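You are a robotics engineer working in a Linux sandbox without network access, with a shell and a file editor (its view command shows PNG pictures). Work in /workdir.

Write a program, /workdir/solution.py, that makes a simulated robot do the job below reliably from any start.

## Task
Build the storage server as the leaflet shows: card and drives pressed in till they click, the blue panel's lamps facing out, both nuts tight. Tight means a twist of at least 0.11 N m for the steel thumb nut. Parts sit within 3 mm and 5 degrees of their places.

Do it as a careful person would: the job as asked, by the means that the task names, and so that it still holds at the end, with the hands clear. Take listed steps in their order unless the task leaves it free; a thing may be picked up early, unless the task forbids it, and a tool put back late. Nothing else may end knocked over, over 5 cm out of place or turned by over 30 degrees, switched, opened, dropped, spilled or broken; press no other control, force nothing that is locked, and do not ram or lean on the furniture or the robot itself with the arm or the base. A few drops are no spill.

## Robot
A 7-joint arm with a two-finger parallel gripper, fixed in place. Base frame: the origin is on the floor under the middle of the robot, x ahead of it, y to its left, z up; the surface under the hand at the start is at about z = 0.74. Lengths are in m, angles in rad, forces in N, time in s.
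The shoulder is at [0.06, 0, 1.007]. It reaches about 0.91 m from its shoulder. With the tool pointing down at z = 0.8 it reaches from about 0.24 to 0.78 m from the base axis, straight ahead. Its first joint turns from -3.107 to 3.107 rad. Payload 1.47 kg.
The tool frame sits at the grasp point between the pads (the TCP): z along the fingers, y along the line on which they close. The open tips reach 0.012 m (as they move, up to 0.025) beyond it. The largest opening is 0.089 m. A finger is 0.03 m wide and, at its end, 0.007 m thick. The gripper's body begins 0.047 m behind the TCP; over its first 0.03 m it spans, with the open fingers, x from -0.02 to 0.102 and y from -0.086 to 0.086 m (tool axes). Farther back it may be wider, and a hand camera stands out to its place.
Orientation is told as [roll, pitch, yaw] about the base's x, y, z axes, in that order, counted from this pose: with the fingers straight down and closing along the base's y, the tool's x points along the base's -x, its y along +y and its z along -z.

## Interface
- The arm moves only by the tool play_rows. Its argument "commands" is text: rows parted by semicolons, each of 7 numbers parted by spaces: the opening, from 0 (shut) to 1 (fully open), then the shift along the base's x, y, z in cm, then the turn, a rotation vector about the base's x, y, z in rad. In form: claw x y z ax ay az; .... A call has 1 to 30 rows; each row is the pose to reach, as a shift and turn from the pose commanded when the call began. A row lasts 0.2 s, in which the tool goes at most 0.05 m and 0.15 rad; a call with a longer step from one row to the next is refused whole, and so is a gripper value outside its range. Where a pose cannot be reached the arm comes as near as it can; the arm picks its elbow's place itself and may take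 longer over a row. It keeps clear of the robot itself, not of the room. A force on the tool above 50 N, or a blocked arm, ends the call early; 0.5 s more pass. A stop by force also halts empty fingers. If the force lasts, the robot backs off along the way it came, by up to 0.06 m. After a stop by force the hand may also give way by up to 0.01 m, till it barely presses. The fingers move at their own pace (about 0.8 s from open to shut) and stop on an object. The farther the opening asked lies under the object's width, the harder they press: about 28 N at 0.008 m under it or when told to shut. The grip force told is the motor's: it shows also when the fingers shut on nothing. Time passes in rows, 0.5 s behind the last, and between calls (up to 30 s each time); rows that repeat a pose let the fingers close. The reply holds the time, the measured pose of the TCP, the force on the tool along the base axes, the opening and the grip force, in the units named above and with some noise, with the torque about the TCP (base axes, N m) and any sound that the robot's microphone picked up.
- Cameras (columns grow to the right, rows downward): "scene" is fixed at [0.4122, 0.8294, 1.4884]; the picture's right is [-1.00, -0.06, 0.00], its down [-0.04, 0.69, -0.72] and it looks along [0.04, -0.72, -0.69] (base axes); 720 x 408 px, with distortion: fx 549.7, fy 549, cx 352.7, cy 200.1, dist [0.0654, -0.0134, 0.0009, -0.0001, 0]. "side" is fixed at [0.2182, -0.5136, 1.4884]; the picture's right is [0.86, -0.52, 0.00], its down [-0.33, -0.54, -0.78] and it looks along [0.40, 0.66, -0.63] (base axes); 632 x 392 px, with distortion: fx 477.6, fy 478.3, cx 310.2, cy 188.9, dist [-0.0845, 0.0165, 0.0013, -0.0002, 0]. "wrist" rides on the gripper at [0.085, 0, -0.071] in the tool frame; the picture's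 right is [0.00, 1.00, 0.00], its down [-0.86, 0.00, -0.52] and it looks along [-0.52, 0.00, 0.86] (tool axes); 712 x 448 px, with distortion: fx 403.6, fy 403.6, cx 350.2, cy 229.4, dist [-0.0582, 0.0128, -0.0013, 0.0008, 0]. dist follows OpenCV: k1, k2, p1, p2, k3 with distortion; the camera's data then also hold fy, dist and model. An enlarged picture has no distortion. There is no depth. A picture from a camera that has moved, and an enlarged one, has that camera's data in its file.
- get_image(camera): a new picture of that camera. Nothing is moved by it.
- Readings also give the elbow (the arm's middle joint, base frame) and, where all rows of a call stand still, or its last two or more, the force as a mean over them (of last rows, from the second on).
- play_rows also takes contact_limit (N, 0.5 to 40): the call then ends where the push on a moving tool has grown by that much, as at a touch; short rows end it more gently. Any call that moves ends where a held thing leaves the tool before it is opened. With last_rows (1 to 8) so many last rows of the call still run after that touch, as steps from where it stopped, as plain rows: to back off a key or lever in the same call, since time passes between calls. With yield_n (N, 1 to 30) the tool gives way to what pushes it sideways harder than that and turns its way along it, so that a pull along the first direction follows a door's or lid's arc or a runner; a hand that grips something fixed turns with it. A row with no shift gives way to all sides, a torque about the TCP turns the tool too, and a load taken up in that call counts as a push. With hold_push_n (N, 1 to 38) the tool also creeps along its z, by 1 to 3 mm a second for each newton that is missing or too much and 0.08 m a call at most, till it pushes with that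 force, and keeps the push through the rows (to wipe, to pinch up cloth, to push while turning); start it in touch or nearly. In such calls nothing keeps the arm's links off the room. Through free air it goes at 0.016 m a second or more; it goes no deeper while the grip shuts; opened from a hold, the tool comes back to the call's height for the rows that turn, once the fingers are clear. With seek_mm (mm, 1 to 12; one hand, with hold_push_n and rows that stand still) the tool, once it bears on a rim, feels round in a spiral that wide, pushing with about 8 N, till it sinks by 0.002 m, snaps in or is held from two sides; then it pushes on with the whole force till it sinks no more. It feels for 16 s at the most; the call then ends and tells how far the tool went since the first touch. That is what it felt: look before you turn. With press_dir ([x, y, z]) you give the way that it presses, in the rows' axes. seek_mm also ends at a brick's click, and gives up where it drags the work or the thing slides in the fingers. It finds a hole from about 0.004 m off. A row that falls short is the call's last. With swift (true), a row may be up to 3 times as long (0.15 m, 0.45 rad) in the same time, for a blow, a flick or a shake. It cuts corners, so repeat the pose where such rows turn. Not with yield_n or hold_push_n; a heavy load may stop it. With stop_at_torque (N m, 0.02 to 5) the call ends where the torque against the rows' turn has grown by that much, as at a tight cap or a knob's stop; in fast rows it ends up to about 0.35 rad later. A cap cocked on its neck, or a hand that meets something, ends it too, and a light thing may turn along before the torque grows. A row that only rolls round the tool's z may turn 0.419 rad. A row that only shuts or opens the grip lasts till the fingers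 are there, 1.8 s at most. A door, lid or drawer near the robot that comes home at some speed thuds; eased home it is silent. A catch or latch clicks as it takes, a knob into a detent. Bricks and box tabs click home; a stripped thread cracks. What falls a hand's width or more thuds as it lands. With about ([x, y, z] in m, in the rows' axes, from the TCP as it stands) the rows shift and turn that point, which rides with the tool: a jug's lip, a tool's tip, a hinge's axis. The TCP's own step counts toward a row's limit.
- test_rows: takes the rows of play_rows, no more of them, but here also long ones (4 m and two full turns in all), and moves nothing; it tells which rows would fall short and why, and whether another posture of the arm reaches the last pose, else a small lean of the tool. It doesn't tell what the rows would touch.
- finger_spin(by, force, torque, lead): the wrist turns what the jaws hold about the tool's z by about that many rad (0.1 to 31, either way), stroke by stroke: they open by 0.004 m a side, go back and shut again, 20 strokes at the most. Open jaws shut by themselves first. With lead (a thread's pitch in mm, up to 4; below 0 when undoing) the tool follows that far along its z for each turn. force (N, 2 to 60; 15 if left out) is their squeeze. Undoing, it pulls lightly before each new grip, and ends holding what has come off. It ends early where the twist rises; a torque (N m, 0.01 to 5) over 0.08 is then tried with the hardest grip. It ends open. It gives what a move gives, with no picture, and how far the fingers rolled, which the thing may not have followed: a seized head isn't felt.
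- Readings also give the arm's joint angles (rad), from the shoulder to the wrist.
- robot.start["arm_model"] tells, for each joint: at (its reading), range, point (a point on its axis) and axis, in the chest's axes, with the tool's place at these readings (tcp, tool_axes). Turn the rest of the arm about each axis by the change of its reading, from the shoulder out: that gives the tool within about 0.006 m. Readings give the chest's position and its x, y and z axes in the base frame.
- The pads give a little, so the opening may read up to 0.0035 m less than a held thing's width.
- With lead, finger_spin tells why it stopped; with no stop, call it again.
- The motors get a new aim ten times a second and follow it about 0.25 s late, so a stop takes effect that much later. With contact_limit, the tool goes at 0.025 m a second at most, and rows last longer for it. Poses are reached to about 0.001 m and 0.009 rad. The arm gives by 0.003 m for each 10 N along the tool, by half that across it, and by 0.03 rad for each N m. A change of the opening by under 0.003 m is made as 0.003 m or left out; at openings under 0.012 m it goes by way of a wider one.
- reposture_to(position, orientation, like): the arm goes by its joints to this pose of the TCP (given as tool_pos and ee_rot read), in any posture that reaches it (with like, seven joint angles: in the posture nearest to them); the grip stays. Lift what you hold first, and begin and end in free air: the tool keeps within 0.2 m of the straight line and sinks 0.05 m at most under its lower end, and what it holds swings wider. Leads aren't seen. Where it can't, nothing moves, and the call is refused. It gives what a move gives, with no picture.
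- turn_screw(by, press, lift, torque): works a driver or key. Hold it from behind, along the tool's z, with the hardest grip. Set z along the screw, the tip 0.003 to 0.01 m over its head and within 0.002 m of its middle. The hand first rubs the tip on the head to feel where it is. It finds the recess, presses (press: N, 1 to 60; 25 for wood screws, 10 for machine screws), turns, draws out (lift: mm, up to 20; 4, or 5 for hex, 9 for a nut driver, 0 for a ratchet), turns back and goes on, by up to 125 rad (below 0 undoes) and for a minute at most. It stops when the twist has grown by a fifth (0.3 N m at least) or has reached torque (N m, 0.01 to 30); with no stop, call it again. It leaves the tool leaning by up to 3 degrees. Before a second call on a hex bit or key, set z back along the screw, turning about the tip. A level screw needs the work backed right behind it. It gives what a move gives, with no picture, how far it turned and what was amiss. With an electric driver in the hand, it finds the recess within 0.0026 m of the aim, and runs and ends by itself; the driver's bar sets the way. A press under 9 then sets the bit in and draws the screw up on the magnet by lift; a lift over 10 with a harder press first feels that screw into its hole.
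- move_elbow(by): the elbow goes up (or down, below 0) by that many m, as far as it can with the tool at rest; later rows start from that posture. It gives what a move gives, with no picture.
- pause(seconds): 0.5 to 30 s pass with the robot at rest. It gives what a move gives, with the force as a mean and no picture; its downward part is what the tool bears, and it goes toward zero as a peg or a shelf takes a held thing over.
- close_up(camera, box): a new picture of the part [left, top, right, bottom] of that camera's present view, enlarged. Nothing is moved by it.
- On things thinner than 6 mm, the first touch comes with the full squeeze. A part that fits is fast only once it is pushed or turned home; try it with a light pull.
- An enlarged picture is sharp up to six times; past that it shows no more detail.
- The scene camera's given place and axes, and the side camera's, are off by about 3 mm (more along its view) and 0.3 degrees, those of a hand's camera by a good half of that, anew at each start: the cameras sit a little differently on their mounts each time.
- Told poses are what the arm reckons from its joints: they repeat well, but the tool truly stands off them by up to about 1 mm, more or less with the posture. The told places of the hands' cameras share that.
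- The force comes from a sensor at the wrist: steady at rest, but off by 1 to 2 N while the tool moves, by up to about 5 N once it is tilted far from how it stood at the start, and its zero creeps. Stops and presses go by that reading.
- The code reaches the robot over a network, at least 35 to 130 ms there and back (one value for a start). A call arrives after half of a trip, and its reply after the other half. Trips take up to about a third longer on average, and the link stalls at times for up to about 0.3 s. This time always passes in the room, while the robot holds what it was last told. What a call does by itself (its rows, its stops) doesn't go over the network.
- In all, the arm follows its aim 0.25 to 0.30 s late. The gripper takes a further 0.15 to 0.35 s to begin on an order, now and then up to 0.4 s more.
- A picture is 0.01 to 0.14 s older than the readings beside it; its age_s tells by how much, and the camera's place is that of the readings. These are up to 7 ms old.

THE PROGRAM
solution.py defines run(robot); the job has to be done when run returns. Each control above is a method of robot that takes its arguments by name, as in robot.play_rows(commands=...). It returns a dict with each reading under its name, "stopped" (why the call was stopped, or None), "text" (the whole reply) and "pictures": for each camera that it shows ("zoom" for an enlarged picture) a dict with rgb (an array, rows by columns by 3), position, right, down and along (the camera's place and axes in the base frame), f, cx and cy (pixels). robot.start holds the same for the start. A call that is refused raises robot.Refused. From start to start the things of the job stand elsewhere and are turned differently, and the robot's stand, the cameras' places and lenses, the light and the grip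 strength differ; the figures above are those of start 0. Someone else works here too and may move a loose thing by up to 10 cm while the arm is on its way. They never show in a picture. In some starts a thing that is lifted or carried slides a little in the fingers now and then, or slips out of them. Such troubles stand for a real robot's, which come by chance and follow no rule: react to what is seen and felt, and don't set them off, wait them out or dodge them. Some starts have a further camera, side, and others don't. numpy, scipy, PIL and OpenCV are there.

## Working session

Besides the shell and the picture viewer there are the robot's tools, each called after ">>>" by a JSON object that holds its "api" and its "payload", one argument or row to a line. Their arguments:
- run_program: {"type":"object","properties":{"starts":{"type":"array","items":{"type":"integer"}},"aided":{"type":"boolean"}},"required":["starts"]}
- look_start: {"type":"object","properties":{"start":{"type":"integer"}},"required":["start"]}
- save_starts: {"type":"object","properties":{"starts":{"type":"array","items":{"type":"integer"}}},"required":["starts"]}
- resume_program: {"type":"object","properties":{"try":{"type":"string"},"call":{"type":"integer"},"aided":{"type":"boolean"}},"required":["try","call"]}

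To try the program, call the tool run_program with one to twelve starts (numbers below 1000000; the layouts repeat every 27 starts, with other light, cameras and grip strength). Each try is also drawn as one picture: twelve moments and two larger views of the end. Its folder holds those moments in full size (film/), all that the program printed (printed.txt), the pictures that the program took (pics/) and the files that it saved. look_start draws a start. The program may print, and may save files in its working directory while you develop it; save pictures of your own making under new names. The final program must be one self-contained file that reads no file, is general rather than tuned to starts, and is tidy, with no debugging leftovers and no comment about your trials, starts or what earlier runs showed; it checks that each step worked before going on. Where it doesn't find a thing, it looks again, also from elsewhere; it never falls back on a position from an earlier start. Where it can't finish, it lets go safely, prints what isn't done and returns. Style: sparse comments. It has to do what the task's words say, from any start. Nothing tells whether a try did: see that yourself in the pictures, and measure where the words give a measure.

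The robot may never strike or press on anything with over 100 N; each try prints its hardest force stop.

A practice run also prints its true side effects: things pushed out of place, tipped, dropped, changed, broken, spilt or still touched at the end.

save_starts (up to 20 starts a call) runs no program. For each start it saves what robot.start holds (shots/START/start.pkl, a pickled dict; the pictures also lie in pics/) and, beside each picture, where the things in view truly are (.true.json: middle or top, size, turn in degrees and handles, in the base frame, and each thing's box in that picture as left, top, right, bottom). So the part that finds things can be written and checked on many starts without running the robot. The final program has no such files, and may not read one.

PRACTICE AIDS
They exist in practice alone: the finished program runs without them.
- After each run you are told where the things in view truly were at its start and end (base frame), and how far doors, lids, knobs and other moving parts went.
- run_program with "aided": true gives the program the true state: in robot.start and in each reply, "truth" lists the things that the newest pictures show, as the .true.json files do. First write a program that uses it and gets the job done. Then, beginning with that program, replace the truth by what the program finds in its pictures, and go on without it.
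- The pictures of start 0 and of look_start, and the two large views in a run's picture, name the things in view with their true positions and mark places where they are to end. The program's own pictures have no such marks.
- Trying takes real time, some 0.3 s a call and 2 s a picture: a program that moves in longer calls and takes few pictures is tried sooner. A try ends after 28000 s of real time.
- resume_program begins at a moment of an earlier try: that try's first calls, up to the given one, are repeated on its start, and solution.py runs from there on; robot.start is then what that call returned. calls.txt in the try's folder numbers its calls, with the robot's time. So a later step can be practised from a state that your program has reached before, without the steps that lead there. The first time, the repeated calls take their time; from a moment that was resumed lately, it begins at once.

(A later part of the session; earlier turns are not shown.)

```bash
cd /workdir/s; cat f_plan.py z_debug.py x_rec.py x_resume.py at.py
```

```text
# ---------------------------------------------------------------- planning

class Slot(NamedTuple):
    """A part's place in the frame. It enters its guides at the height mouth, and the fingertips stay above lowest."""
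    kind: str
    x: float
    y: float
    yaw: float
    seat: float
    mouth: float
    lowest: float = 0.0

    def at(self, z):
        return pose(self.x, self.y, z, self.yaw)

    @property
    def release(self):
        """The height at which the part is let go."""
        return max(self.seat, self.lowest - SHAPES[self.kind].size[2] + GRIPS[self.kind][1])


SLOTS = [Slot('fan', 0, 47.1, 0, FLOOR, 42.4),
         Slot('screen', 0, 66.1, 0, FLOOR, 57.5, lowest=94),
         Slot('card', 0, -60.1, 0, 14.3, 23),
         *[Slot('drive', x, -6, np.pi / 2, 15.8, 52.4) for x in BAYS],
         Slot('comb', 0, -6, 0, 106.5, 115.8, lowest=117.3),
         Slot('front panel', 0, -78, 0, FLOOR, POST_TOP),
         Slot('vented panel', 0, 78, 0, FLOOR, POST_TOP, lowest=110),
         *[Slot('side panel', x, 0, np.pi / 2, FLOOR, POST_TOP, lowest=123) for x in (-60, 60)],
         Slot('lid', 0, 0, np.pi / 2, POST_TOP, STUD_TOP),
         *[Slot('nut', x, y, 0, POST_TOP + 2.7, STUD_TOP) for x, y in STUDS]]

# width between the fingers, and how far below the top the fingertips go
GRIPS = {'fan': (15, 32), 'screen': (3, 31), 'card': (1.6, 15), 'drive': (9.5, 32), 'comb': (22, 10.5),
         'front panel': (3, 32), 'vented panel': (3, 31), 'side panel': (3, 28), 'lid': (13.6, 22.5), 'nut': (18, 12)}
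EITHER_WAY = ('comb', 'side panel', 'lid')
LOOSE = ('comb', 'lid', 'nut')
HOVER = 15


def upright(kind, depth=None):
    """The tool's two poses, in the part's own axes, for a grip from straight above."""
    width, usual = GRIPS[kind]
    return [pose(0, 0, SHAPES[kind].size[2] - (depth or usual) + fingertip(width), yaw) @ DOWN for yaw in (0, np.pi)]


def slanted(yaw, tilt):
    """A grip on a nut with the tool tilted about the line on which the fingers close."""
    x = 11 * np.clip(tilt / rad(45), -1, 1)
    beyond = (5 - (15 - abs(x)) * np.sin(abs(tilt))) / np.cos(tilt)
    return pose(0, 0, 7, yaw) @ DOWN @ turn([0, -tilt, 0]) @ pose(-x, 0, beyond - fingertip(18))


def backed(T, distance):
    return T @ pose(z=-distance)


def separations(T, boxes, things):
    """For each thing nearby: the axes that may part its boxes from those at T, with their distances and extents."""
    reach = norm(np.abs(boxes).max((0, 1)))
    for t in things:
        Q, other = inv(T) @ t.T, t.shape.boxes
        if norm(Q[:3, 3]) < reach + norm(t.shape.size):
            axes = np.r_[np.eye(3), Q[:3, :3].T, np.cross(np.eye(3)[:, None], Q[:3, :3].T).reshape(9, 3)]
            axes = unit(axes[norm(axes, axis=1) > 0.05]).T
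            apart = (apply(Q, other.mean(1)) @ axes)[:, None] - boxes.mean(1) @ axes
            extent = (np.ptp(other, axis=1) @ np.abs(Q[:3, :3].T @ axes))[:, None] + np.ptp(boxes, axis=1) @ np.abs(axes)
            yield axes, apart, extent / 2


def clearance(T, boxes, things):
    """The gap between boxes at T and the things; below 0 they overlap."""
    return min([50.0] + [(np.abs(apart) - extent).max(2).min() for _, apart, extent in separations(T, boxes, things)])


def leeway(T, boxes, things):
    """How far boxes that come along the z of T can go past it without touching the things."""
    room = 50.0
    for axes, apart, extent in separations(T, boxes, things):
        ends = np.array([apart - extent - 0.6, apart + extent + 0.6]) / np.where(np.abs(axes[2]) < 1e-6, 1e-6, axes[2])
        enter, leave = ends.min(0).max(2), ends.max(0).min(2)
        room = enter[enter < leave].min(initial=room)
    return room


def awkwardness(T, opening, things, way=25):
    """How ill the pose suits the arm: out of reach, at the last joint's stop, or close to things."""
    reach = min(slack(T), slack(backed(T, way)), slack(raised(T, way)))
    hand = hand_boxes(opening)
    gap = clearance(T, hand, things)
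    if T[2, 2] > -0.99 and gap > 0:
        for Q in [backed(T, 21)] + [raised(backed(T, 42), z) for z in range(0, 130, 25)]:
            gap = min(gap, clearance(Q, hand, things) - 2)
    return (100 * max(0, 4 - reach) + max(0, 15 - reach) + 300 * max(0, 0.2 - spin_room(T)) + 4 * max(0, 1.2 - spin_room(T))
            + 30 * max(0, 4 - gap) + max(0, 12 - gap))


def likeness(T, tried):
    """How many of the tried poses of the tool are turned much like T."""
    return sum(np.exp(-(norm(rotvec(T @ inv(Q))) / 0.6) ** 2) for Q in tried)


def nut_grips(nut, things, tilts=(0, 15, 30, 40, 48)):
    """Grips on the nut with their costs, the best first; slanted ones only where needed."""
    options = []
    for tilt in rad(tilts):
        for yaw, side in itertools.product(rad(np.arange(0, 360, 15)), (1, -1) if tilt else (1,)):
            grip = slanted(yaw, side * tilt)
            options.append((awkwardness(nut.T @ grip, 32, things) + (tilt > 0) * 14 + 5 * tilt, grip))
        options.sort(key=lambda option: option[0])
        if options[0][0] < 20:
            break
    return options


class Floorplan:
    """Which spots of the bench are bare, and which are taken by things that aren't part of the job."""
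    CELL = 2.5

    def __init__(self, views, things, centre, bench):
        self.xy = grid(centre, 560, self.CELL)
        votes = looks = 0
        for view in views:
            mask = view.clear.copy()
            for t in things:
                for box in t.shape.boxes:
                    view.blank(mask, t.T, box, 8)
            colour, seen = from_above(view, self.xy, bench, mask)
            votes, looks = votes + bare(colour) * seen, looks + seen
        self.foreign = cv2.morphologyEx((2 * votes < looks).astype(np.uint8), cv2.MORPH_OPEN, np.ones((3, 3))) > 0
        self.unseen = looks == 0
        for t in things:
            self.unseen &= ~self.cover(t, 30)
        # foreign things are taken to rise steeply from their outlines
        self.relief = bench + np.minimum(4 * cv2.distanceTransform(self.foreign.astype(np.uint8), cv2.DIST_L2, 3), 300)

    def intrusion(self, T, opening):
        """How deep the hand at T may be in foreign things."""
        points = apply(T, np.concatenate([corners(box) for box in hand_boxes(opening, -120)]))
        column, row = np.clip((points[:, :2] - self.xy[0, 0]) / self.CELL, 0, len(self.xy) - 1).astype(int).T
        return max(0, (self.relief[row, column] - points[:, 2]).max())

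    def cover(self, thing, margin, shift=(0, 0, 0)):
        """The spots under the thing and, with a shift, all that it slides over."""
        outline = apply(thing.T, corners(np.array([-thing.shape.size, thing.shape.size]), margin))
        cells = (np.r_[outline, outline + shift][:, :2] - self.xy[0, 0]) / self.CELL
        mask = np.zeros(self.foreign.shape, np.uint8)
        return cv2.fillConvexPoly(mask, cv2.convexHull(np.round(cells).astype(np.int32)), 1) > 0

    def shift(self, holder, tips, fixed, loose, keep_off=False):
        """The cheapest slide after which the fingertips reach all tips upright, and the loose things in its way."""
        def reaches(shift):
            return all(slack(pose(*(p + shift + 25 * UP)) @ DOWN) > 9 for p in apply(holder.T, tips))

        if reaches(0):
            return np.zeros(3), []
        taken, here = self.foreign | keep_off, self.cover(holder, 4)
        for t in fixed:
            taken = taken | self.cover(t, 4)
        options = []
        for angle in bearing(holder.T[:3, 3]) + rad(np.arange(100, 261, 5)):
            way = np.array([np.cos(angle), np.sin(angle), 0])
            length = next((s for s in range(6, 180, 3) if reaches(s * way)), None)
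            if length:
                swept = self.cover(holder, 4, length * way) & ~here
                blockers = [t for t in loose if (swept & self.cover(t, 5)).any()]
                cost = length + 40 * len(blockers) + 15 * (swept & taken).sum() + 40 * (length > 45)
                options.append((cost, length * way, blockers))
        if not options:
            raise Trouble('the %s is out of reach' % holder.kind)
        DEBUG('shift', holder.kind, [(round(o[0]), o[1].round(), len(o[2])) for o in sorted(options, key=lambda option: option[0])[:1]])
        return min(options, key=lambda option: option[0])[1:]

    def roomiest(self, things):
        """The spot, well within reach, that is farthest from everything."""
        taken = self.foreign | self.unseen
        for t in things:
            taken = taken | self.cover(t, 0)
        room = self.CELL * cv2.distanceTransform(np.pad(~taken, 1).astype(np.uint8), cv2.DIST_L2, 5)[1:-1, 1:-1]
        merit = np.minimum(room, 140) - np.maximum(np.abs(norm(self.xy - SHOULDER[:2], axis=2) - 500) - 80, 0)
        DEBUG('roomiest', room.flat[merit.argmax()].round())
        return self.xy.reshape(-1, 2)[merit.argmax()]

    def spots(self, thing, others, keep_off):
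        """Free places for the thing, the nearest first."""
        taken = self.foreign | self.unseen | keep_off
        for t in others:
            taken = taken | self.cover(t, 0 if not t.parts and t.kind != 'frame' else 50 if thing.kind == 'nut' else 20)
        r = norm(self.xy - SHOULDER[:2], axis=2)
        around, found = grid((0, 0), 140, self.CELL), []
        for swing in rad([0] if thing.kind == 'nut' else np.arange(-75, 91, 15)):
            yaw = yaw_of(thing.T) + swing
            outline = (np.abs(around @ pose(yaw=yaw)[:2, :2]) < thing.shape.size[:2] + 16).all(2)
            crowd = cv2.filter2D(taken.astype(np.float32), -1, outline.astype(np.float32), borderType=cv2.BORDER_REPLICATE)
            for p in self.xy[::4, ::4][((crowd < 0.5) & (r > 330) & (r < 660))[::4, ::4]]:
                found.append((norm(p - thing.T[:2, 3]) + 30 * abs(swing), *p, yaw))
        return [pose(x, y, thing.T[2, 3], yaw) for _, x, y, yaw in sorted(found)]


np.set_printoptions(legacy='1.25',suppress=True,linewidth=250)
def DEBUG(*a):
    with open('debug.txt','a') as f: print(*[str(x).replace('array','') for x in a],file=f)
_print=print
def print(*a,**k):
    _print(*a,**k)
    if 'file' not in k: DEBUG('##',*a)
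def DEBUG_TEXT(arm):
    L=[l[:140] for l in arm.text.split('\n') if l.split(':')[0] not in ('mean force','clock','tool_pos','ee_rot','force','moment','width','grasp_force','joint angles','elbow','chest position','chest axes',"joints allow a turn about the tool's z of") and 'changed by as much' not in l and l.strip()]
    if L: DEBUG('   !!',arm.reply['clock'],L,arm.at[:3,3].round(),'w',arm.width)
def DEBUG_END(b):
    print('END',len(b.frame.parts) if b.frame else 0,b.arm.reply['clock'])

def DEBUG_SAVE(b,slot):
    import pickle
    DEBUG('==',slot.kind,b.arm.reply['clock'])
    pack=lambda t:(t.kind,t.local,[pack(p) for p in t.parts],b.origins.get(t))
    pickle.dump(dict(roots=[pack(t) for t in b.roots],plan={k:(np.packbits(v),v.shape) if v.dtype==bool else v[0,0] if v.ndim==3 else v.astype(np.int16) for k,v in b.floorplan.__dict__.items()},bench=b.bench,mount=b.mount,heading=b.heading,aim=b.arm.aim,opening=b.arm.opening,clock=b.arm.reply['clock']),open('state%02d.pkl'%len(b.frame.parts),'wb'))

def DEBUG_WRENCH(b,nudge):
    w=np.r_[b.arm.force,1000*np.array(b.arm.reply['moment'])]
    if nudge is None: b.w0=w; return
    P=b.arm.at@inv(b.grip); R=P[:3,:3]; F=R.T@(w-b.w0)[:3]; M=R.T@(w-b.w0)[3:]+np.cross(b.grip[:3,3],F)
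    if F[2]>2: DEBUG('   stop',round(b.height(),1),'nudge',nudge,'F',F.round(1),'at',(np.array([-M[1],M[0]])/F[2]).round(),'cam side',np.sign(b.grip[0,0]))

DROPS,LAST,SKIP=eval(open('/workdir/s/drops.txt').read())
def drop_on_way(b,goal,rng):
    arm=b.arm; paths=[]; play=arm.play
    arm.play=lambda path,**k:(paths.extend(path),True)[1]
    arm.travel(goal,b.bench+175,inv(b.grip)[:3,3]); arm.play=play
    n=int(rng.integers(2,len(paths)-1)); part=(paths+[paths[-1]]*3)[:n+2]; w=GRIPS[b.held.kind][0]
    rows=[((0 if i<n-1 else (w+12)/89),*(T[:3,3]-arm.aim[:3,3])/10,*rotvec(T@inv(arm.aim))) for i,T in enumerate(part)]
    arm.read(b.robot.play_rows(commands=';'.join(' '.join('%.5f'%v for v in r) for r in rows[:30]))); arm.aim=part[:30][-1]
    arm.grip(w+12); arm.grip(0); DEBUG('dropped',b.held.kind,'row',n,'of',len(paths))
    b.check_hold()
_hover=Builder.hover; done=set()
def hover(b,slot):
    i=len(b.frame.parts)
    if i in DROPS and i not in done:
        done.add(i); drop_on_way(b,b.frame.T@slot.at(max(slot.mouth+15,155))@b.grip,np.random.default_rng([int(abs(b.frame.T[0,3]*1000)),i]))
    _hover(b,slot)
Builder.hover=hover
def fit_all(b):
    for slot in SLOTS[len(b.frame.parts):LAST]:
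        i=len(b.frame.parts); DEBUG_SAVE(b,slot)
        try:
            if i not in SKIP: b.persist(b.install,slot)
            if i in DROPS: _print('OK',slot.kind)
        except Trouble as t:
            print('FAILED',t); b.withdraw()
        if len(b.frame.parts)==i: Thing(slot.kind,slot.at(slot.seat),b.frame)
Builder.fit_all=fit_all
_recover=Builder.recover
def recover(b,thing):
    import pickle
    pack=lambda t:(t.kind,t.local,[pack(p) for p in t.parts],b.origins.get(t))
    loc=b.locate
    def locate(thing):
        loc(thing); recover.log.append((thing.kind,thing.T,[pack(t) for t in b.roots],b.bench,np.packbits(b.floorplan.foreign),np.packbits(b.floorplan.unseen),b.floorplan.xy[0,0])); pickle.dump(recover.log,open('located.pkl','wb'))
    b.locate=locate
    try: return _recover(b,thing)
    finally: del b.locate
recover.log=[]; Builder.recover=recover


def restore(b):
    import pickle,glob
    run=open('/workdir/s/resume.txt').read().strip()
    S=min((pickle.load(open(f,'rb')) for f in glob.glob('/workdir/runs/%s/state*.pkl'%run)),key=lambda s:abs(s['clock']-b.arm.reply['clock']))
    def unpack(p,holder=None):
        t=Thing(p[0],p[1],holder)
        for q in p[2]: unpack(q,t)
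        if p[3] is not None: b.origins[t]=p[3]
        return t
    b.roots=[unpack(p) for p in S['roots']]; b.frame=next(t for t in b.roots if t.kind=='frame')
    b.bench,b.mount,b.heading,b.arm.aim,b.arm.opening=(S[k] for k in ('bench','mount','heading','aim','opening'))
    b.floorplan=Floorplan.__new__(Floorplan)
    for k,v in S['plan'].items(): setattr(b.floorplan,k,grid(v+560,560,2.5) if k=='xy' else v if k=='relief' else np.unpackbits(v[0])[:np.prod(v[1])].reshape(v[1])>0)
    print('resumed',S['clock'],b.arm.reply['clock'])
def build(b):
    restore(b); b.fit_all()
Builder.build=build
_init=Builder.__init__
def init(b,robot):
    robot.start.setdefault('pictures',{}).setdefault('scene',dict(position=[.4,.8,1.5],along=[0,-.7,-.7])); robot.start['pictures'].setdefault('wrist',dict(rgb=robot.get_image(camera='wrist')['pictures']['wrist']['rgb'])); _init(b,robot)
Builder.__init__=init
import sys,pickle
run,n=sys.argv[1],int(sys.argv[2]); open('/workdir/s/resume.txt','w').write(run)
c=pickle.load(open('/workdir/runs/%s/state%02d.pkl'%(run,n),'rb'))['clock']
print(run,'call',min((abs(float(l.split()[1])-c),int(l.split()[0])) for l in open('/workdir/runs/%s/calls.txt'%run) if l[0].isdigit()))
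```

```bash
cd /workdir/s; sed -n 1,360p g_build.py
```

```text
# ---------------------------------------------------------------- the job

SURVEY = [[(400, -22), (620, -32), (620, 0), (620, 32), (400, 22)],
          [(720, 16), (720, -16), (560, -58), (400, 0), (560, 58)],
          [(500, 90), (500, 125), (500, -90), (500, -125)]]
SURE = {'drive rack': 0.34, 'panel rack': 0.38, 'frame': 0.36, 'lid': 0.4, 'comb': 0.45, 'nut': 0.42}
NUDGES = 1.2 * np.array([(1, 0), (-1, 0), (0, 1), (0, -1), (2, 0), (-2, 0), (1, 1), (-1, -1), (1, -1), (-1, 1), (3, 0), (-3, 0)])
NEAR = (20, 20, 0.7, 0.003, 0.003, 0.2)


class Builder:
    def __init__(self, robot):
        self.robot, self.arm = robot, Arm(robot)
        self.bench, self.mount = 740.0, np.zeros(6)
        self.roots, self.origins = [], {}
        self.held = self.grip = self.span = None
        self.frame = self.floorplan = None
        scene = robot.start['pictures']['scene']
        eye, along = 1000 * np.array(scene['position']), np.array(scene['along'])
        self.heading = bearing(eye + along * (self.bench - eye[2]) / along[2])

    def things(self, but=None):
        return [t for root in self.roots for t in root.family() if t is not but]

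    def loose(self):
        return [t for t in self.roots if t.kind in LOOSE]

    def holders(self):
        return [t for t in self.roots if t.kind in ('frame', 'drive rack', 'panel rack')]

    # moving

    def move(self, T):
        """False if the hand met something on the way."""
        tip, floor = inv(self.grip)[:3, 3] if self.held else (0, 0, 25), self.bench + 175
        if self.held and self.held.fallen:
            tip = apply(inv(self.held.T @ self.grip), self.held.middle)
        if self.held and self.held.fallen or max(T[2, 2], self.arm.aim[2, 2]) > -0.6:
            floor += 60
        arrived = self.arm.travel(T, floor, tip)
        self.check_hold()
        if not arrived and norm(self.arm.at[:3, 3] - T[:3, 3]) > 2:
            DEBUG('## move stopped', self.arm.at[:3, 3].round(), T[:3, 3].round())
            self.arm.line(raised(self.arm.aim, 6))
            return False
        return True

    def straighten(self, always=False):
        """With an empty hand: brings the elbow back up if it has wandered off."""
        arm = self.arm
        if always or abs(arm.reply['joint angles'][2]) > 0.5:
            p = arm.aim[:3, 3]
            p = polar(np.clip(radius(p), 400, 560), bearing(p), max(p[2], self.bench + 290))
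            T = pose(*p, bearing(p) + np.clip(tilt_and_spin(arm.aim)[1], 0.6, 2 * np.pi - 0.6)) @ DOWN
            if always:
                arm.line(pose(*(p - arm.aim[:3, 3])) @ arm.aim)
                T = pose(*polar(450, self.heading, p[2]), self.heading + np.pi) @ DOWN
            else:
                self.move(T)
            try:
                arm.unfold(T)
            except self.robot.Refused:
                pass

    def check_hold(self):
        if self.held and self.arm.width < 0.45 * self.span:
            thing, self.held = self.held, None
            thing.T = self.arm.at @ inv(self.grip)
            raise Astray(thing, 'slipped out of the fingers')

    def touch(self, T, top):
        """Feels with the shut fingertips, from above T, for a surface expected at the height top; returns its height."""
        arm, tip = self.arm, fingertip(0)
        T = raised(T, top + tip - T[2, 3])
        arm.line(raised(T, max(8, arm.aim[2, 3] - T[2, 3])), contact_limit=8)
        arm.grip(0)
        arm.line(raised(T, -5), step=2.5, contact_limit=3)
        return arm.at[2, 3] - tip

    # looking

    def view(self, zoom=False):
        if zoom:
            h, w = self.robot.start['pictures']['wrist']['rgb'].shape[:2]
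            picture = self.robot.close_up(camera='wrist', box=[w // 4, h // 6, 3 * w // 4, 2 * h // 3])['pictures']['zoom']
        else:
            picture = self.robot.get_image(camera='wrist')['pictures']['wrist']
        view = View(picture, self.arm.width)
        if self.held:
            self.held.T = self.arm.at @ inv(self.grip)
            for box in self.held.shape.boxes:
                view.blank(view.clear, self.held.T, box + [(0, 0, -8), (0, 0, 0)], 1.5)
        view.T = view.told @ twist(self.mount)
        return view

    def overhead(self, r, az, height=490, lean=0.0, zoom=False):
        """A view down from that place, leaning outward by lean."""
        if not self.held:
            self.arm.opening = 89
        T = turn((0.543 + lean) * outward(az)) @ pose(yaw=az + np.pi) @ DOWN
        self.move(pose(*polar(r, az, self.bench + height)) @ T @ pose(*-CAMERA[:3, 3]))
        return self.view(zoom)

    def views_of(self, point, offsets, height, zoom=False):
        """Views of the point from places so far beyond it and beside it, and that high above it."""
        for beyond, beside in offsets:
            r = np.clip(radius(point), 470, 630) + beyond
            lean = np.arctan2(radius(point) - r, height) - 0.1
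            yield self.overhead(r, bearing(point) + beside / r, point[2] - self.bench + height, lean, zoom)

    def search(self, thing, views, centre, half):
        others = [t for t in self.things() if t not in thing.family()]
        before = thing.T
        if thing.kind == 'nut':
            found = nut_candidates(views, others, centre, half, self.bench)
            DEBUG('nuts', [(round(float(m), 2), T[:2, 3].round()) for m, T in found[:3]])
            match, thing.T = found[0] if found else (0, before)
        else:
            match = find_oblong(thing, views, others, centre, half, self.bench)
        if match < SURE[thing.kind]:
            thing.T = before
        return match >= SURE[thing.kind]

    def survey(self):
        missing = [make(kind, pose()) for kind in ('drive rack', 'panel rack', 'lid', 'frame', 'comb', 'nut', 'nut')]
        views, centre = [], polar(520, self.heading, self.bench)
        for number, places in enumerate(SURVEY):
            views += [self.overhead(r, self.heading + rad(az)) for r, az in places]
            for thing in list(missing):
                if self.search(thing, views, centre, 600 + 300 * (number == 2)):
                    missing.remove(thing)
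                    self.roots.append(thing)
            if not missing or (number and all(t.kind == 'nut' for t in missing)):
                break
        else:
            raise Trouble('the %s is not to be found' % missing[0].kind)
        self.frame = next(t for t in self.roots if t.kind == 'frame')
        self.floorplan = Floorplan(views, self.things(), self.frame.T[:3, 3] * (0.85, 0.85, 1), self.bench)

    def find_again(self, thing):
        """Looks for a thing that isn't where it was: first from above its old place, then from all round."""
        print('looking for the', thing.kind)
        p, views = thing.T[:3, 3], []
        r, az = np.clip(radius(p), 380, 720), bearing(p)
        rounds = [([(r - 40, az)], p, 260), ([(r, az - 0.17), (r, az + 0.17)], p, 300)]
        rounds += [([(r, self.heading + rad(az)) for r, az in places], polar(520, self.heading, 0), 600) for places in SURVEY[:2]]
        for places, centre, half in rounds:
            views += [self.overhead(*place) for place in places]
            if self.search(thing, views, centre, half):
                DEBUG('found again', thing.kind, (thing.T[:3, 3] - p).round())
                return
        if thing.kind in LOOSE:
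            raise Astray(thing, 'does not stand on the bench')
        raise Trouble('the %s is not to be found' % thing.kind)

    def level(self, thing, point):
        """Stands the thing flat on the bench, with that point of it staying where it was seen."""
        T = pose(z=self.bench, yaw=yaw_of(thing.T))
        thing.T = pose(*(apply(thing.T, point) - apply(T, point))[:2]) @ T

    def sight(self, root, point, view=None):
        """Measures from where the hand is how the thing stands; False if it isn't there."""
        view, before = view or self.view(), root.T
        small = root.kind in ('nut', 'comb', 'lid')
        match = fit(view, root, self.things(self.held), 8, 0 if root.kind == 'nut' else 0.06, ON_BENCH if small else NEAR)
        DEBUG('  sight', root.kind, round(match, 2), (root.T[:3, 3] - before[:3, 3]).round(1), (1e3 * rotvec(inv(before) @ root.T)).round())
        if match < 0.22:
            root.T = before
            return False
        self.level(root, point)
        return True

    def calibrate(self):
        """Finds the hand camera's true place and the bench's true height."""
        arm, frame = self.arm, self.frame
        for _ in range(3):
            p = apply(frame.T, (0, 0, 220))
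            T = leaned(pose(*p, bearing(p) + np.pi) @ DOWN, p, 12)
            self.move(T)
            if self.sight(frame, (0, 0, 60)):
                break
            self.find_again(frame)
        views = []
        for spin in (-2.1, 0, 2.1):
            try:
                arm.unfold(T @ pose(yaw=spin))
            except self.robot.Refused:
                self.move(T @ pose(yaw=spin))
            views.append(self.view())
        self.mount = calibrate(views, frame, self.things(), self.mount)
        post = min((apply(frame.T, (x, -y, POST_TOP)) for x, y in STUDS), key=radius)
        T = pose(*post, bearing(post) + np.pi) @ DOWN
        arm.opening = 12
        self.move(raised(T, 45))
        rise = self.touch(T, post[2]) - post[2]
        arm.line(raised(arm.aim, 20))
        DEBUG('bench rise', rise)
        self.bench += rise
        for root in self.roots:
            self.level(root, (0, 0, 0))
        self.mount = calibrate(views, frame, self.things(), self.mount)
        self.level(frame, (0, 0, 60))
        self.origins = {holder: holder.T[:3, 3] for holder in self.holders()}

    # gripping

    def take_hold(self, thing, options, width=None, depth=None):
        """Shuts the fingers on the thing, with the best of the grips that options gives for where it turns out to be."""
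        arm, root = self.arm, thing.holder or thing
        width, depth = width or GRIPS[thing.kind][0], depth or GRIPS[thing.kind][1]
        blocked = []

        def cost(option):
            T = thing.T @ option[1]
            return option[0] + 40 * likeness(T, blocked) + (T[2, 2] > -0.99) * self.floorplan.intrusion(T, width + 14)

        for _ in range(8):
            self.straighten()
            grip = min(options(), key=cost)[1]
            T = thing.T @ grip
            arm.opening = min(89, width + 14)
            above = backed(T, depth + 30) @ (pose(25, 0, -70) if thing.kind == 'lid' and not thing.holder else pose())
            arrived = self.move(leaned(above, above[:3, 3]))
            if not self.sight(root, apply(inv(root.T) @ T, (0, 0, 20))):
                self.find_again(root)
                continue
            if not arrived:
                blocked.append(T)
            if not arrived or norm((thing.T @ grip - T)[:3, 3]) > 6:
                continue
            T = thing.T @ grip
            arm.line(backed(T, depth + 3))
            if self.close_on(thing, grip, width, depth + 5):
                return
            blocked.append(T)
        raise Trouble('the %s cannot be gripped' % thing.kind)

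    def close_on(self, thing, grip, width, way):
        """Goes in to the grip and shuts the fingers; if they don't hold that width, backs off by way again."""
        arm, T, opening = self.arm, thing.T @ grip, self.arm.opening
        if arm.line(backed(T, 2), step=5, contact_limit=6):
            arm.settle(T)
            arm.grip(0)
            DEBUG(' grip', thing.kind, round(arm.width, 1), arm.reply['grasp_force'], (inv(T) @ arm.at)[:3, 3].round(1), (1e3 * rotvec(inv(T) @ arm.at)).round(), arm.force, 'slack', round(slack(T)), np.round(arm.reply['joint angles'], 2)[[2, 6]])
            if -min(3.6, 0.55 * width) < arm.width - width < 2.5:
                error = inv(T) @ arm.at
                self.grip, self.span = grip @ twist([error[0, 3], 0, error[2, 3], 0, rotvec(error)[1], 0]), width
                return True
            arm.grip(opening)
        print('missed the', thing.kind)
        arm.line(backed(arm.aim, way))
        return False

    def rated(self, thing, grips, opening):
        return [(awkwardness(thing.T @ grip, opening, self.things(thing)), grip) for grip in grips]

    def pick(self, thing, options):
        self.take_hold(thing, options)
        if thing.holder:
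            thing.attach(None, thing.T)
        else:
            self.roots.remove(thing)
        self.held = thing
        self.arm.line(raised(self.arm.aim, 22), step=8)
        self.check_hold()

    def let_go(self):
        arm, kind, self.held = self.arm, self.held.kind, None
        arm.grip(np.clip(self.span + (4 if kind == 'drive' else 5.5), 12.5, 89))
        arm.line(backed(arm.aim, GRIPS[kind][1] + 4), step=12)

    def park(self, thing, keep_off):
        """Sets a loose thing down on a free spot, where it is easy to take from above."""
        others, opening = self.things(thing), GRIPS[thing.kind][0] + 14
        spots = self.floorplan.spots(thing, [t for t in self.roots if t is not thing], keep_off)
        if not spots:
            raise Trouble('there is no room for the %s' % thing.kind)
        self.pick(thing, lambda: nut_grips(thing, others) if thing.kind == 'nut' else self.rated(thing, upright(thing.kind), opening))
        options = []
        for rank, spot in enumerate(spots[:400:5]):
            for yaw in rad(np.arange(0, 360, 45 if thing.kind == 'nut' else 180)):
                T = spot @ pose(yaw=yaw)
                options.append((awkwardness(T @ self.grip, opening, others) + rank / 10, T))
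            if min(cost for cost, _ in options) < 4 + rank / 10:
                break
        spot = min(options, key=lambda option: option[0])[1]
        DEBUG('park', thing.kind, spot[:2, 3].round())
        self.set_down(spot)
        self.roots.append(thing)

    # fallen parts

    def locate(self, thing):
        """Finds out how a fallen part lies: near where it was last known to be, or else farther off."""
        last = thing.middle
        for beyond, beside in ((0, 0), (0, 260), (0, -260), (-220, 0), (220, 0), (0, 0), (0, 520), (0, -520)):
            r = np.clip(radius(last) + beyond, 300, 850)
            centre = polar(r, bearing(last) + beside / r, self.bench)
            views = list(self.views_of(centre, ((0, 0), (70, 110), (70, -110), (-110, -90), (-110, 90)), 400))
            found = fallen_poses(views, thing, self.things(), centre, self.bench)
            DEBUG('fallen', thing.kind, centre.round(), [(round(m, 2), T[:3, 3].round()) for m, T in found[:4]])
            for match, T in found[:3 if thing.kind == 'nut' else 1]:
                if match > 0.33 and self.confirm(thing, T):
                    return self.recheck(thing, views)
        raise Trouble('the %s is not to be found' % thing.kind)

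    def confirm(self, thing, T):
        """Looks closely whether the part lies at T, and which way round."""
        p = apply(T @ inv(thing.T), thing.middle)
        views = list(self.views_of(p, ((80, 0), (-50, 110), (-50, -110)), 300, zoom=True))
        guesses = [T] + nut_poses(foot(p, self.things(), self.bench)) if thing.kind == 'nut' else ways_round(thing.kind, T)
        found = ranked(views, thing, self.things(), guesses, (8, 5, 3, 2))
        DEBUG('confirm', [(round(m, 2), T[2, :3].round(2)) for m, T in found[:4]], apply(found[0][1] @ inv(thing.T), thing.middle).round(1))
        match, T = found[0]
        if match > 0.3:
            thing.T = T
        return match > 0.3

    def recheck(self, fallen, views):
        """Notes which things the fallen part has pushed aside."""
        for root in self.roots:
            if norm(root.T[:2, 3] - fallen.T[:2, 3]) < norm(root.shape.size[:2]) + 130:
                before, others = root.T, self.things() + [fallen]
                view = best_view(views, root)
                if fit(view, root, others, 12, 0 if root.kind == 'nut' else 0.15) < 0.3 or np.abs(root.T - before).max() < 2:
                    root.T = before
                DEBUG('  recheck', root.kind, (root.T - before)[:2, 3].round(1))

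    def recover(self, thing):
        """Rights a part that went astray: a loose one ends standing on the bench, any other in the hand."""
        if thing in self.roots:
            self.roots.remove(thing)
        thing.fallen, tried = True, []
        for _ in range(10):
            self.straighten()
            self.locate(thing)
            things = self.things() + [Thing('bench', pose(z=self.bench))]
            if thing.kind in LOOSE and stands_free(thing, self.things(), self.bench):
                thing.fallen = False
                self.level(thing, (0, 0, 0))
                return self.roots.append(thing)
            plans = [] if thing.kind in LOOSE else [plan._replace(cost=plan.cost + self.placing(thing, plan.grip)[0])
                                                    for plan in proper_grips(thing.kind, thing.T, things, self.floorplan)]
            if tried or all(plan.cost > 40 for plan in plans):
                plans += turnovers(thing, things, self.floorplan, self.bench)
            plan = min(plans, key=lambda plan: plan.cost + 40 * likeness(thing.T @ plan.grip, tried), default=None)
            if not plan or plan.cost > 500:
                break
            DEBUG('plan', round(plan.cost), plan.width, 'tool', (thing.T @ plan.grip)[:3, 2].round(2), None if plan.goal is None else (plan.goal[2].round(1), (plan.goal @ plan.grip)[:3, 2:].T.round(2)))
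            try:
                if not self.take_up(thing, plan):
                    tried.append(thing.T @ plan.grip)
                elif plan.goal is None:
                    return
                else:
                    self.set_down(plan.goal)
                    tried = []
            except Astray as trouble:
                print(trouble)
```

```bash
cd /workdir/s; sed -n 361,700p g_build.py
```

```text
        raise Trouble('the %s cannot be taken up as it lies' % thing.kind)

    def take_up(self, thing, plan):
        arm, T = self.arm, thing.T @ plan.grip
        arm.opening = opening_for(plan.width)
        if not (self.move(backed(T, 52)) and self.close_on(thing, plan.grip, plan.width, 45)):
            return False
        way = max((UP, unit(UP - T[:3, 2]), -T[:3, 2]), key=lambda way: round(min(
            [3] + [clearance(pose(*s * way) @ thing.T, thing.shape.boxes, self.things()) for s in (10, 20, 35, 50)])))
        self.held = thing
        free = arm.line(pose(*40 * way) @ arm.aim, step=5, contact_limit=10)
        self.check_hold()
        if not free:
            self.let_go()
        return free

    def set_down(self, goal):
        thing = self.held
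        self.move(raised(goal @ self.grip, 25))
        self.arm.line(raised(goal @ self.grip, -3), step=4, contact_limit=3)
        self.check_hold()
        self.let_go()
        thing.T = goal

    def persist(self, step, *args):
        """Does the step; after a part went astray in it, rights that and begins the step again."""
        for _ in range(5):
            try:
                return step(*args)
            except Astray as trouble:
                print(trouble)
                self.recover(trouble.thing)
        raise Trouble('parts keep going astray')

    # sliding the holders into reach

    def fingertips(self, holder):
        """The highest points, in the holder's axes, at which the fingertips will have to stand upright."""
        if holder is not self.frame:
            return [apply(t.local, (0, 0, t.shape.size[2] + 3)) for t in holder.parts]
        return [apply(s.at(s.mouth + HOVER), (0, 0, SHAPES[s.kind].size[2] - GRIPS[s.kind][1]))
                for s in SLOTS[len(holder.parts):]]

    def plan_shifts(self):
        """For each holder: its slide, the loose things in the way, and the spots that it slides over."""
        plans, keep_off = {}, False
        for holder in sorted(self.holders(), key=lambda t: t is self.frame):
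            tips = self.fingertips(holder)
            if tips:
                fixed = [t for t in self.holders() if t is not holder]
                shift, blockers = self.floorplan.shift(holder, tips, fixed, self.loose(), keep_off)
                plans[holder] = shift, blockers, self.floorplan.cover(holder, 4, shift)
                keep_off = keep_off | plans[holder][2]
        return plans, keep_off

    def in_reach(self, holder, margin=4):
        return all(slack(pose(*(p + 25 * UP)) @ DOWN) > margin for p in apply(holder.T, np.reshape(self.fingertips(holder), (-1, 3))))

    def bring_into_reach(self, holder):
        for _ in range(8):
            if self.in_reach(holder):
                return
            p = holder.T[:3, 3]
            view = self.overhead(radius(p) - 130, bearing(p), 430)
            for thing in self.loose():
                if view.shows(view.project(thing.T[:3, 3])) and norm(thing.T[:2, 3] - p[:2]) < 260:
                    if not self.sight(thing, (0, 0, 0), view):
                        self.find_again(thing)
            plans, keep_off = self.plan_shifts()
            shift, blockers, _ = plans[holder]
            for thing in blockers:
                self.park(thing, keep_off)
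            self.slide(holder, holder.T[:3, 3] + shift)
        raise Trouble('the %s stays out of reach' % holder.kind)

    def slide(self, holder, goal):
        """Slides a holder over the bench, by its drive bays, its lid's handle or the nearest part in it."""
        arm = self.arm
        if holder.parts:
            handles = [t for t in holder.parts if t.kind in ('drive', 'lid') or 'panel' in t.kind]
            if holder is self.frame:
                handles = [t for t in handles if t.kind == 'lid'] or handles
            if not handles:
                raise Trouble('the %s cannot be slid' % holder.kind)
            handle = min(handles, key=lambda t: radius(t.T[:3, 3]))
            width, depth = GRIPS[handle.kind][0], 20 if handle.kind == 'lid' else 28
            grips = upright(handle.kind, depth)
        else:
            handle, width, depth = holder, 76.9, 21
            grips = [pose(0, -6, 52.4 - depth + fingertip(width), yaw) @ DOWN for yaw in (0, np.pi)]
        self.take_hold(handle, lambda: self.rated(handle, grips, width + 12), width, depth)
        start, shift = arm.at, (goal - holder.T[:3, 3]) * (1, 1, 0)
        if norm(shift) < 190:
            arm.line(pose(*shift * (1 + (4 if holder is self.frame else 1) / norm(shift))) @ arm.aim, step=4, contact_limit=28 if holder is self.frame else 12)
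            DEBUG('slid', holder.kind, shift.round(), (arm.at - start)[:3, 3].round(1), arm.force)
            arm.relax()
        holder.T = pose(*(arm.at - start)[:2, 3]) @ holder.T
        arm.grip(min(89, width + 12))
        arm.line(raised(arm.aim, depth + 4), step=12)

    def slide_back(self, holder):
        """Leaves a holder that was pulled far near its old place again."""
        away = (holder.T[:3, 3] - self.origins[holder]) * (1, 1, 0)
        if 44 < norm(away) < 190:
            self.slide(holder, self.origins[holder] + away * 40 / norm(away))

    # fitting the parts

    def next_part(self, slot):
        stock = [t for t in self.things() if t.kind == slot.kind and t.holder is not self.frame]
        if not stock:
            stock = [Thing(slot.kind, self.frame.T)]
            self.find_again(stock[0])
            self.roots.append(stock[0])
        return (max if slot.kind == 'side panel' else min)(stock, key=lambda t: radius(t.T[:3, 3]))

    def fetch(self, part, slot):
        if part.kind == 'nut':
            for _ in range(3):
                if abs(nut_grips(part, self.things(part))[0][1][2, 2]) > 0.999:
                    break
                self.park(part, False)
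            self.pick(part, lambda: nut_grips(part, self.things(part), (0,)))
            there = self.frame.T @ slot.at(slot.mouth)
            self.grip = pose(yaw=bearing(there[:3, 3]) + np.pi - yaw_of(there @ self.grip)) @ self.grip
            return
        opening = GRIPS[part.kind][0] + 14
        self.pick(part, lambda: [(cost + self.placing(part, grip)[0], grip) for cost, grip in self.rated(part, upright(part.kind), opening)])

    def placing(self, part, grip):
        """How awkward it is to put the part into the next slot with the grip, and the grip in that slot's axes."""
        slot = SLOTS[len(self.frame.parts)]
        there, opening = self.frame.T @ slot.at(slot.release), GRIPS[part.kind][0] + 6
        grips = [grip, pose(yaw=np.pi) @ grip][:1 + (part.kind in EITHER_WAY)]
        return min(((awkwardness(there @ grip, opening, self.things(part)), grip) for grip in grips), key=lambda option: option[0])

    def free_nuts(self):
        """Moves nuts that the finished server would hem in."""
        server = [Thing(slot.kind, self.frame.T @ slot.at(slot.seat)) for slot in SLOTS[8:13]] + self.holders()
        for nut in [t for t in self.roots if t.kind == 'nut']:
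            now, later = nut_grips(nut, self.things(nut))[0][0], nut_grips(nut, server)[0][0]
            DEBUG('nut', nut.T[:2, 3].round(), 'now', round(now), 'later', round(later))
            if later > max(20, now + 3):
                self.park(nut, self.plan_shifts()[1])

    def sight_frame(self, slot):
        before = self.frame.T
        found = self.sight(self.frame, (slot.x, slot.y, slot.mouth))
        # the lid, which has some play, hides most of the frame
        if slot.kind == 'nut' and norm((self.frame.T - before)[:3] @ (slot.x, slot.y, 0, 1)) < 2.5:
            self.frame.T = before
        return found

    def hover(self, slot):
        """Brings the held part over its slot, and measures the frame from there."""
        arm, frame, low = self.arm, self.frame, slot.mouth + HOVER
        for _ in range(4):
            T = frame.T @ slot.at(max(low, 155 if low < 120 else 139)) @ self.grip
            self.move(leaned(T, apply(T, inv(self.grip)[:3, 3]), 3))
            if slot.kind != 'lid' and not self.sight_frame(slot):
                self.find_again(frame)
                continue
            if low < 120:
                arm.line(frame.T @ slot.at(self.height()) @ self.grip)
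                if not arm.line(frame.T @ slot.at(low) @ self.grip, step=5, rest=1, contact_limit=5):
                    arm.line(raised(arm.aim, 8), rest=1)
                self.check_hold()
                self.sight_frame(slot)
            return
        raise Trouble('the frame cannot be made out')

    def height(self):
        """Of the held part's underside, if it hasn't slid in the fingers."""
        return (self.arm.at @ inv(self.grip))[2, 3] - self.bench

    def enter(self, slot, T):
        """Eases the held part down through its mouth; where it sticks, returns the wrench on the tool."""
        arm, zero, start = self.arm, self.arm.wrench, self.height()
        for _ in range(10):
            through = arm.line(raised(T, max(slot.mouth - 5, slot.release) - start), step=1, contact_limit=3)
            if through or self.height() < slot.mouth - 2.4:
                return None
            self.check_hold()
            arm.line(raised(arm.aim, -1.5), rest=2)
            if arm.wrench[2] - zero[2] > 2.5:
                break
        return arm.wrench - zero

    def remedy(self, slot, wrench):
        """The shift of the held part that the felt contact calls for."""
        axes = (self.arm.at @ inv(self.grip))[:3, :3]
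        force = wrench[:3] @ axes
        moment = wrench[3:] @ axes + np.cross(self.grip[:3, 3], force)
        end = -moment[1] / max(force[2], 1) / SHAPES[slot.kind].size[0]
        DEBUG('   felt', round(self.height(), 1), force.round(1), 'end', round(end, 2), 'cam side', np.sign(self.grip[0, 0]))
        if norm(force[:2]) > 0.3 * force[2]:
            return 0.8 * force[:2] / norm(force[:2])
        return np.array([-1.1 * np.sign(end) * (abs(end) > 0.5 and slot.kind not in ('comb', 'lid')), 0])

    def lower(self, slot, nudge):
        """Lowers the held part into its slot; where it sticks at the mouth, returns the shift that may help."""
        arm, start = self.arm, self.height()
        T = self.frame.T @ slot.at(start) @ pose(*nudge) @ self.grip
        T = arm.settle(T, inv(self.grip)[:3, 3]) @ T
        DEBUG('  settled', np.round(nudge, 1), (arm.at - T)[:3, 3].round(1), (1e3 * rotvec(arm.at @ inv(T))).round(), np.round(arm.reply['joint angles'], 2)[[2, 6]], round(slack(arm.at)))
        wrench = self.enter(slot, T)
        if slot.kind == 'card' and (arm.press(22) or self.height() < slot.seat + 1.5):
            return None
        if wrench is not None:
            return None if slot.kind == 'nut' and self.feel_for_stud() else self.remedy(slot, wrench)
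        for _ in range(5):
            before = self.height()
            end = raised(T, slot.release - 3 * (slot.release == slot.seat) - start)
            if arm.line(end, step=2.5, contact_limit=5) or self.height() > before - 1.2:
                break
        self.check_hold()
        DEBUG('  lowered', slot.kind, round(self.height(), 1), 'release', slot.release)
        return None

    def feel_for_stud(self):
        arm = self.arm
        arm.play([arm.aim] * 3, hold_push_n=8, seek_mm=3)
        found = 'it sank' in arm.text
        self.check_hold()
        arm.relax()
        DEBUG('  sought', found, round(self.height(), 1))
        return found

    def insert(self, slot):
        arm, tries, nudge, pattern = self.arm, [], np.zeros(2), itertools.cycle(NUDGES)
        for attempt in range(18):
            remedy = self.lower(slot, nudge)
            if remedy is None:
                return
            print('the', slot.kind, 'sticks; trying again')
            tries.append((arm.at[2, 3], nudge))
            # a part that meets the mouth early has slid down in the fingers
            self.grip = raised(self.grip, max(0, self.height() - slot.mouth))
            arm.line(raised(arm.aim, 13), step=7, rest=1)
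            if attempt % 4 == 2 and slot.kind != 'lid':
                self.sight_frame(slot)
            deepest, there = min(tries, key=lambda entry: entry[0])
            if deepest < tries[-1][0] - 3:
                nudge, tries = there, []
            else:
                nudge = nudge + remedy if remedy.any() and attempt < 5 else next(pattern)
        raise Trouble('the %s does not go into its place' % slot.kind)

    def seat(self, slot):
        """Lets go of the part, feels how high it stands and presses it home."""
        arm, grip = self.arm, self.grip
        self.let_go()
        top = self.bench + slot.seat + SHAPES[slot.kind].size[2]
        T = self.frame.T @ slot.at(slot.seat) @ pose(y=4 * (slot.kind == 'card')) @ grip
        proud = self.touch(T, top) - top
        DEBUG('  proud', round(proud, 1))
        if slot.kind == 'drive':
            clicked = arm.press(38)
            proud = arm.at[2, 3] - fingertip(0) - top
            DEBUG('  proud', round(proud, 1), clicked)
            proud = 0 if clicked else max(proud, 2)
        elif proud > 1.2:
            arm.press(14)
            proud = arm.at[2, 3] - fingertip(0) - top
            DEBUG('  proud', round(proud, 1))
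        arm.line(raised(arm.aim, 15))
        return abs(proud) < 1.8

    def tighten(self, slot):
        arm, start = self.arm, self.arm.at[2, 3]
        self.held, tight = None, False
        for _ in range(7):
            arm.read(self.robot.finger_spin(by=25, lead=0.8, torque=0.18))
            DEBUG('  spin', round(start - arm.at[2, 3], 1), arm.text.split('\n')[-3:])
            tight = 'rose to the torque' in arm.text
            if tight or 'hold nothing' in arm.text:
                break
        arm.aim, arm.opening = arm.at, max(arm.width, 26)
        arm.line(raised(arm.aim, 20), step=10)
        top = self.bench + slot.seat + SHAPES['nut'].size[2]
        proud = self.touch(arm.aim, top) - top
        DEBUG('  proud', round(proud, 1))
        arm.line(raised(arm.aim, 20))
        return tight and abs(proud) < 1.8

    def install(self, slot):
        part = self.held or self.next_part(slot)
        if part.holder:
            if part.kind == 'card' or len(part.holder.parts) == 1:
                self.slide_back(part.holder)
            self.bring_into_reach(part.holder)
        if not self.held:
            self.fetch(part, slot)
        self.grip = self.placing(part, self.grip)[1]
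        self.hover(slot)
        self.insert(slot)
        home = self.tighten(slot) if slot.kind == 'nut' else self.seat(slot)
        part.fallen = False
        part.attach(self.frame, slot.at(slot.seat))
        if not home:
            raise Trouble('the %s is not fully home' % slot.kind)

    def build(self):
        self.straighten(always=True)
        self.survey()
        self.calibrate()
        self.persist(self.bring_into_reach, self.frame)
        self.persist(self.free_nuts)
        self.fit_all()

    def fit_all(self):
        for slot in SLOTS[len(self.frame.parts):]:
            DEBUG_SAVE(self, slot)
            self.persist(self.install, slot)
        self.slide_back(self.frame)

    def withdraw(self):
        arm = self.arm
        if self.held:
            arm.line(raised(arm.aim, -200), step=5, contact_limit=4)
            self.let_go()
        p = polar(450, bearing(arm.aim[:3, 3]), self.bench + 330)
        self.move(pose(*p, bearing(p) + np.pi) @ DOWN)


def run(robot):
    builder = Builder(robot)
    try:
        builder.build()
        print('the server is built')
    except (Trouble, robot.Refused) as trouble:
        done = len(builder.frame.parts) if builder.frame else 0
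        print('stopped:', trouble, '- not done:', ', '.join(slot.kind for slot in SLOTS[done:]) or 'the last step')
    builder.withdraw()
    DEBUG_END(builder)
```

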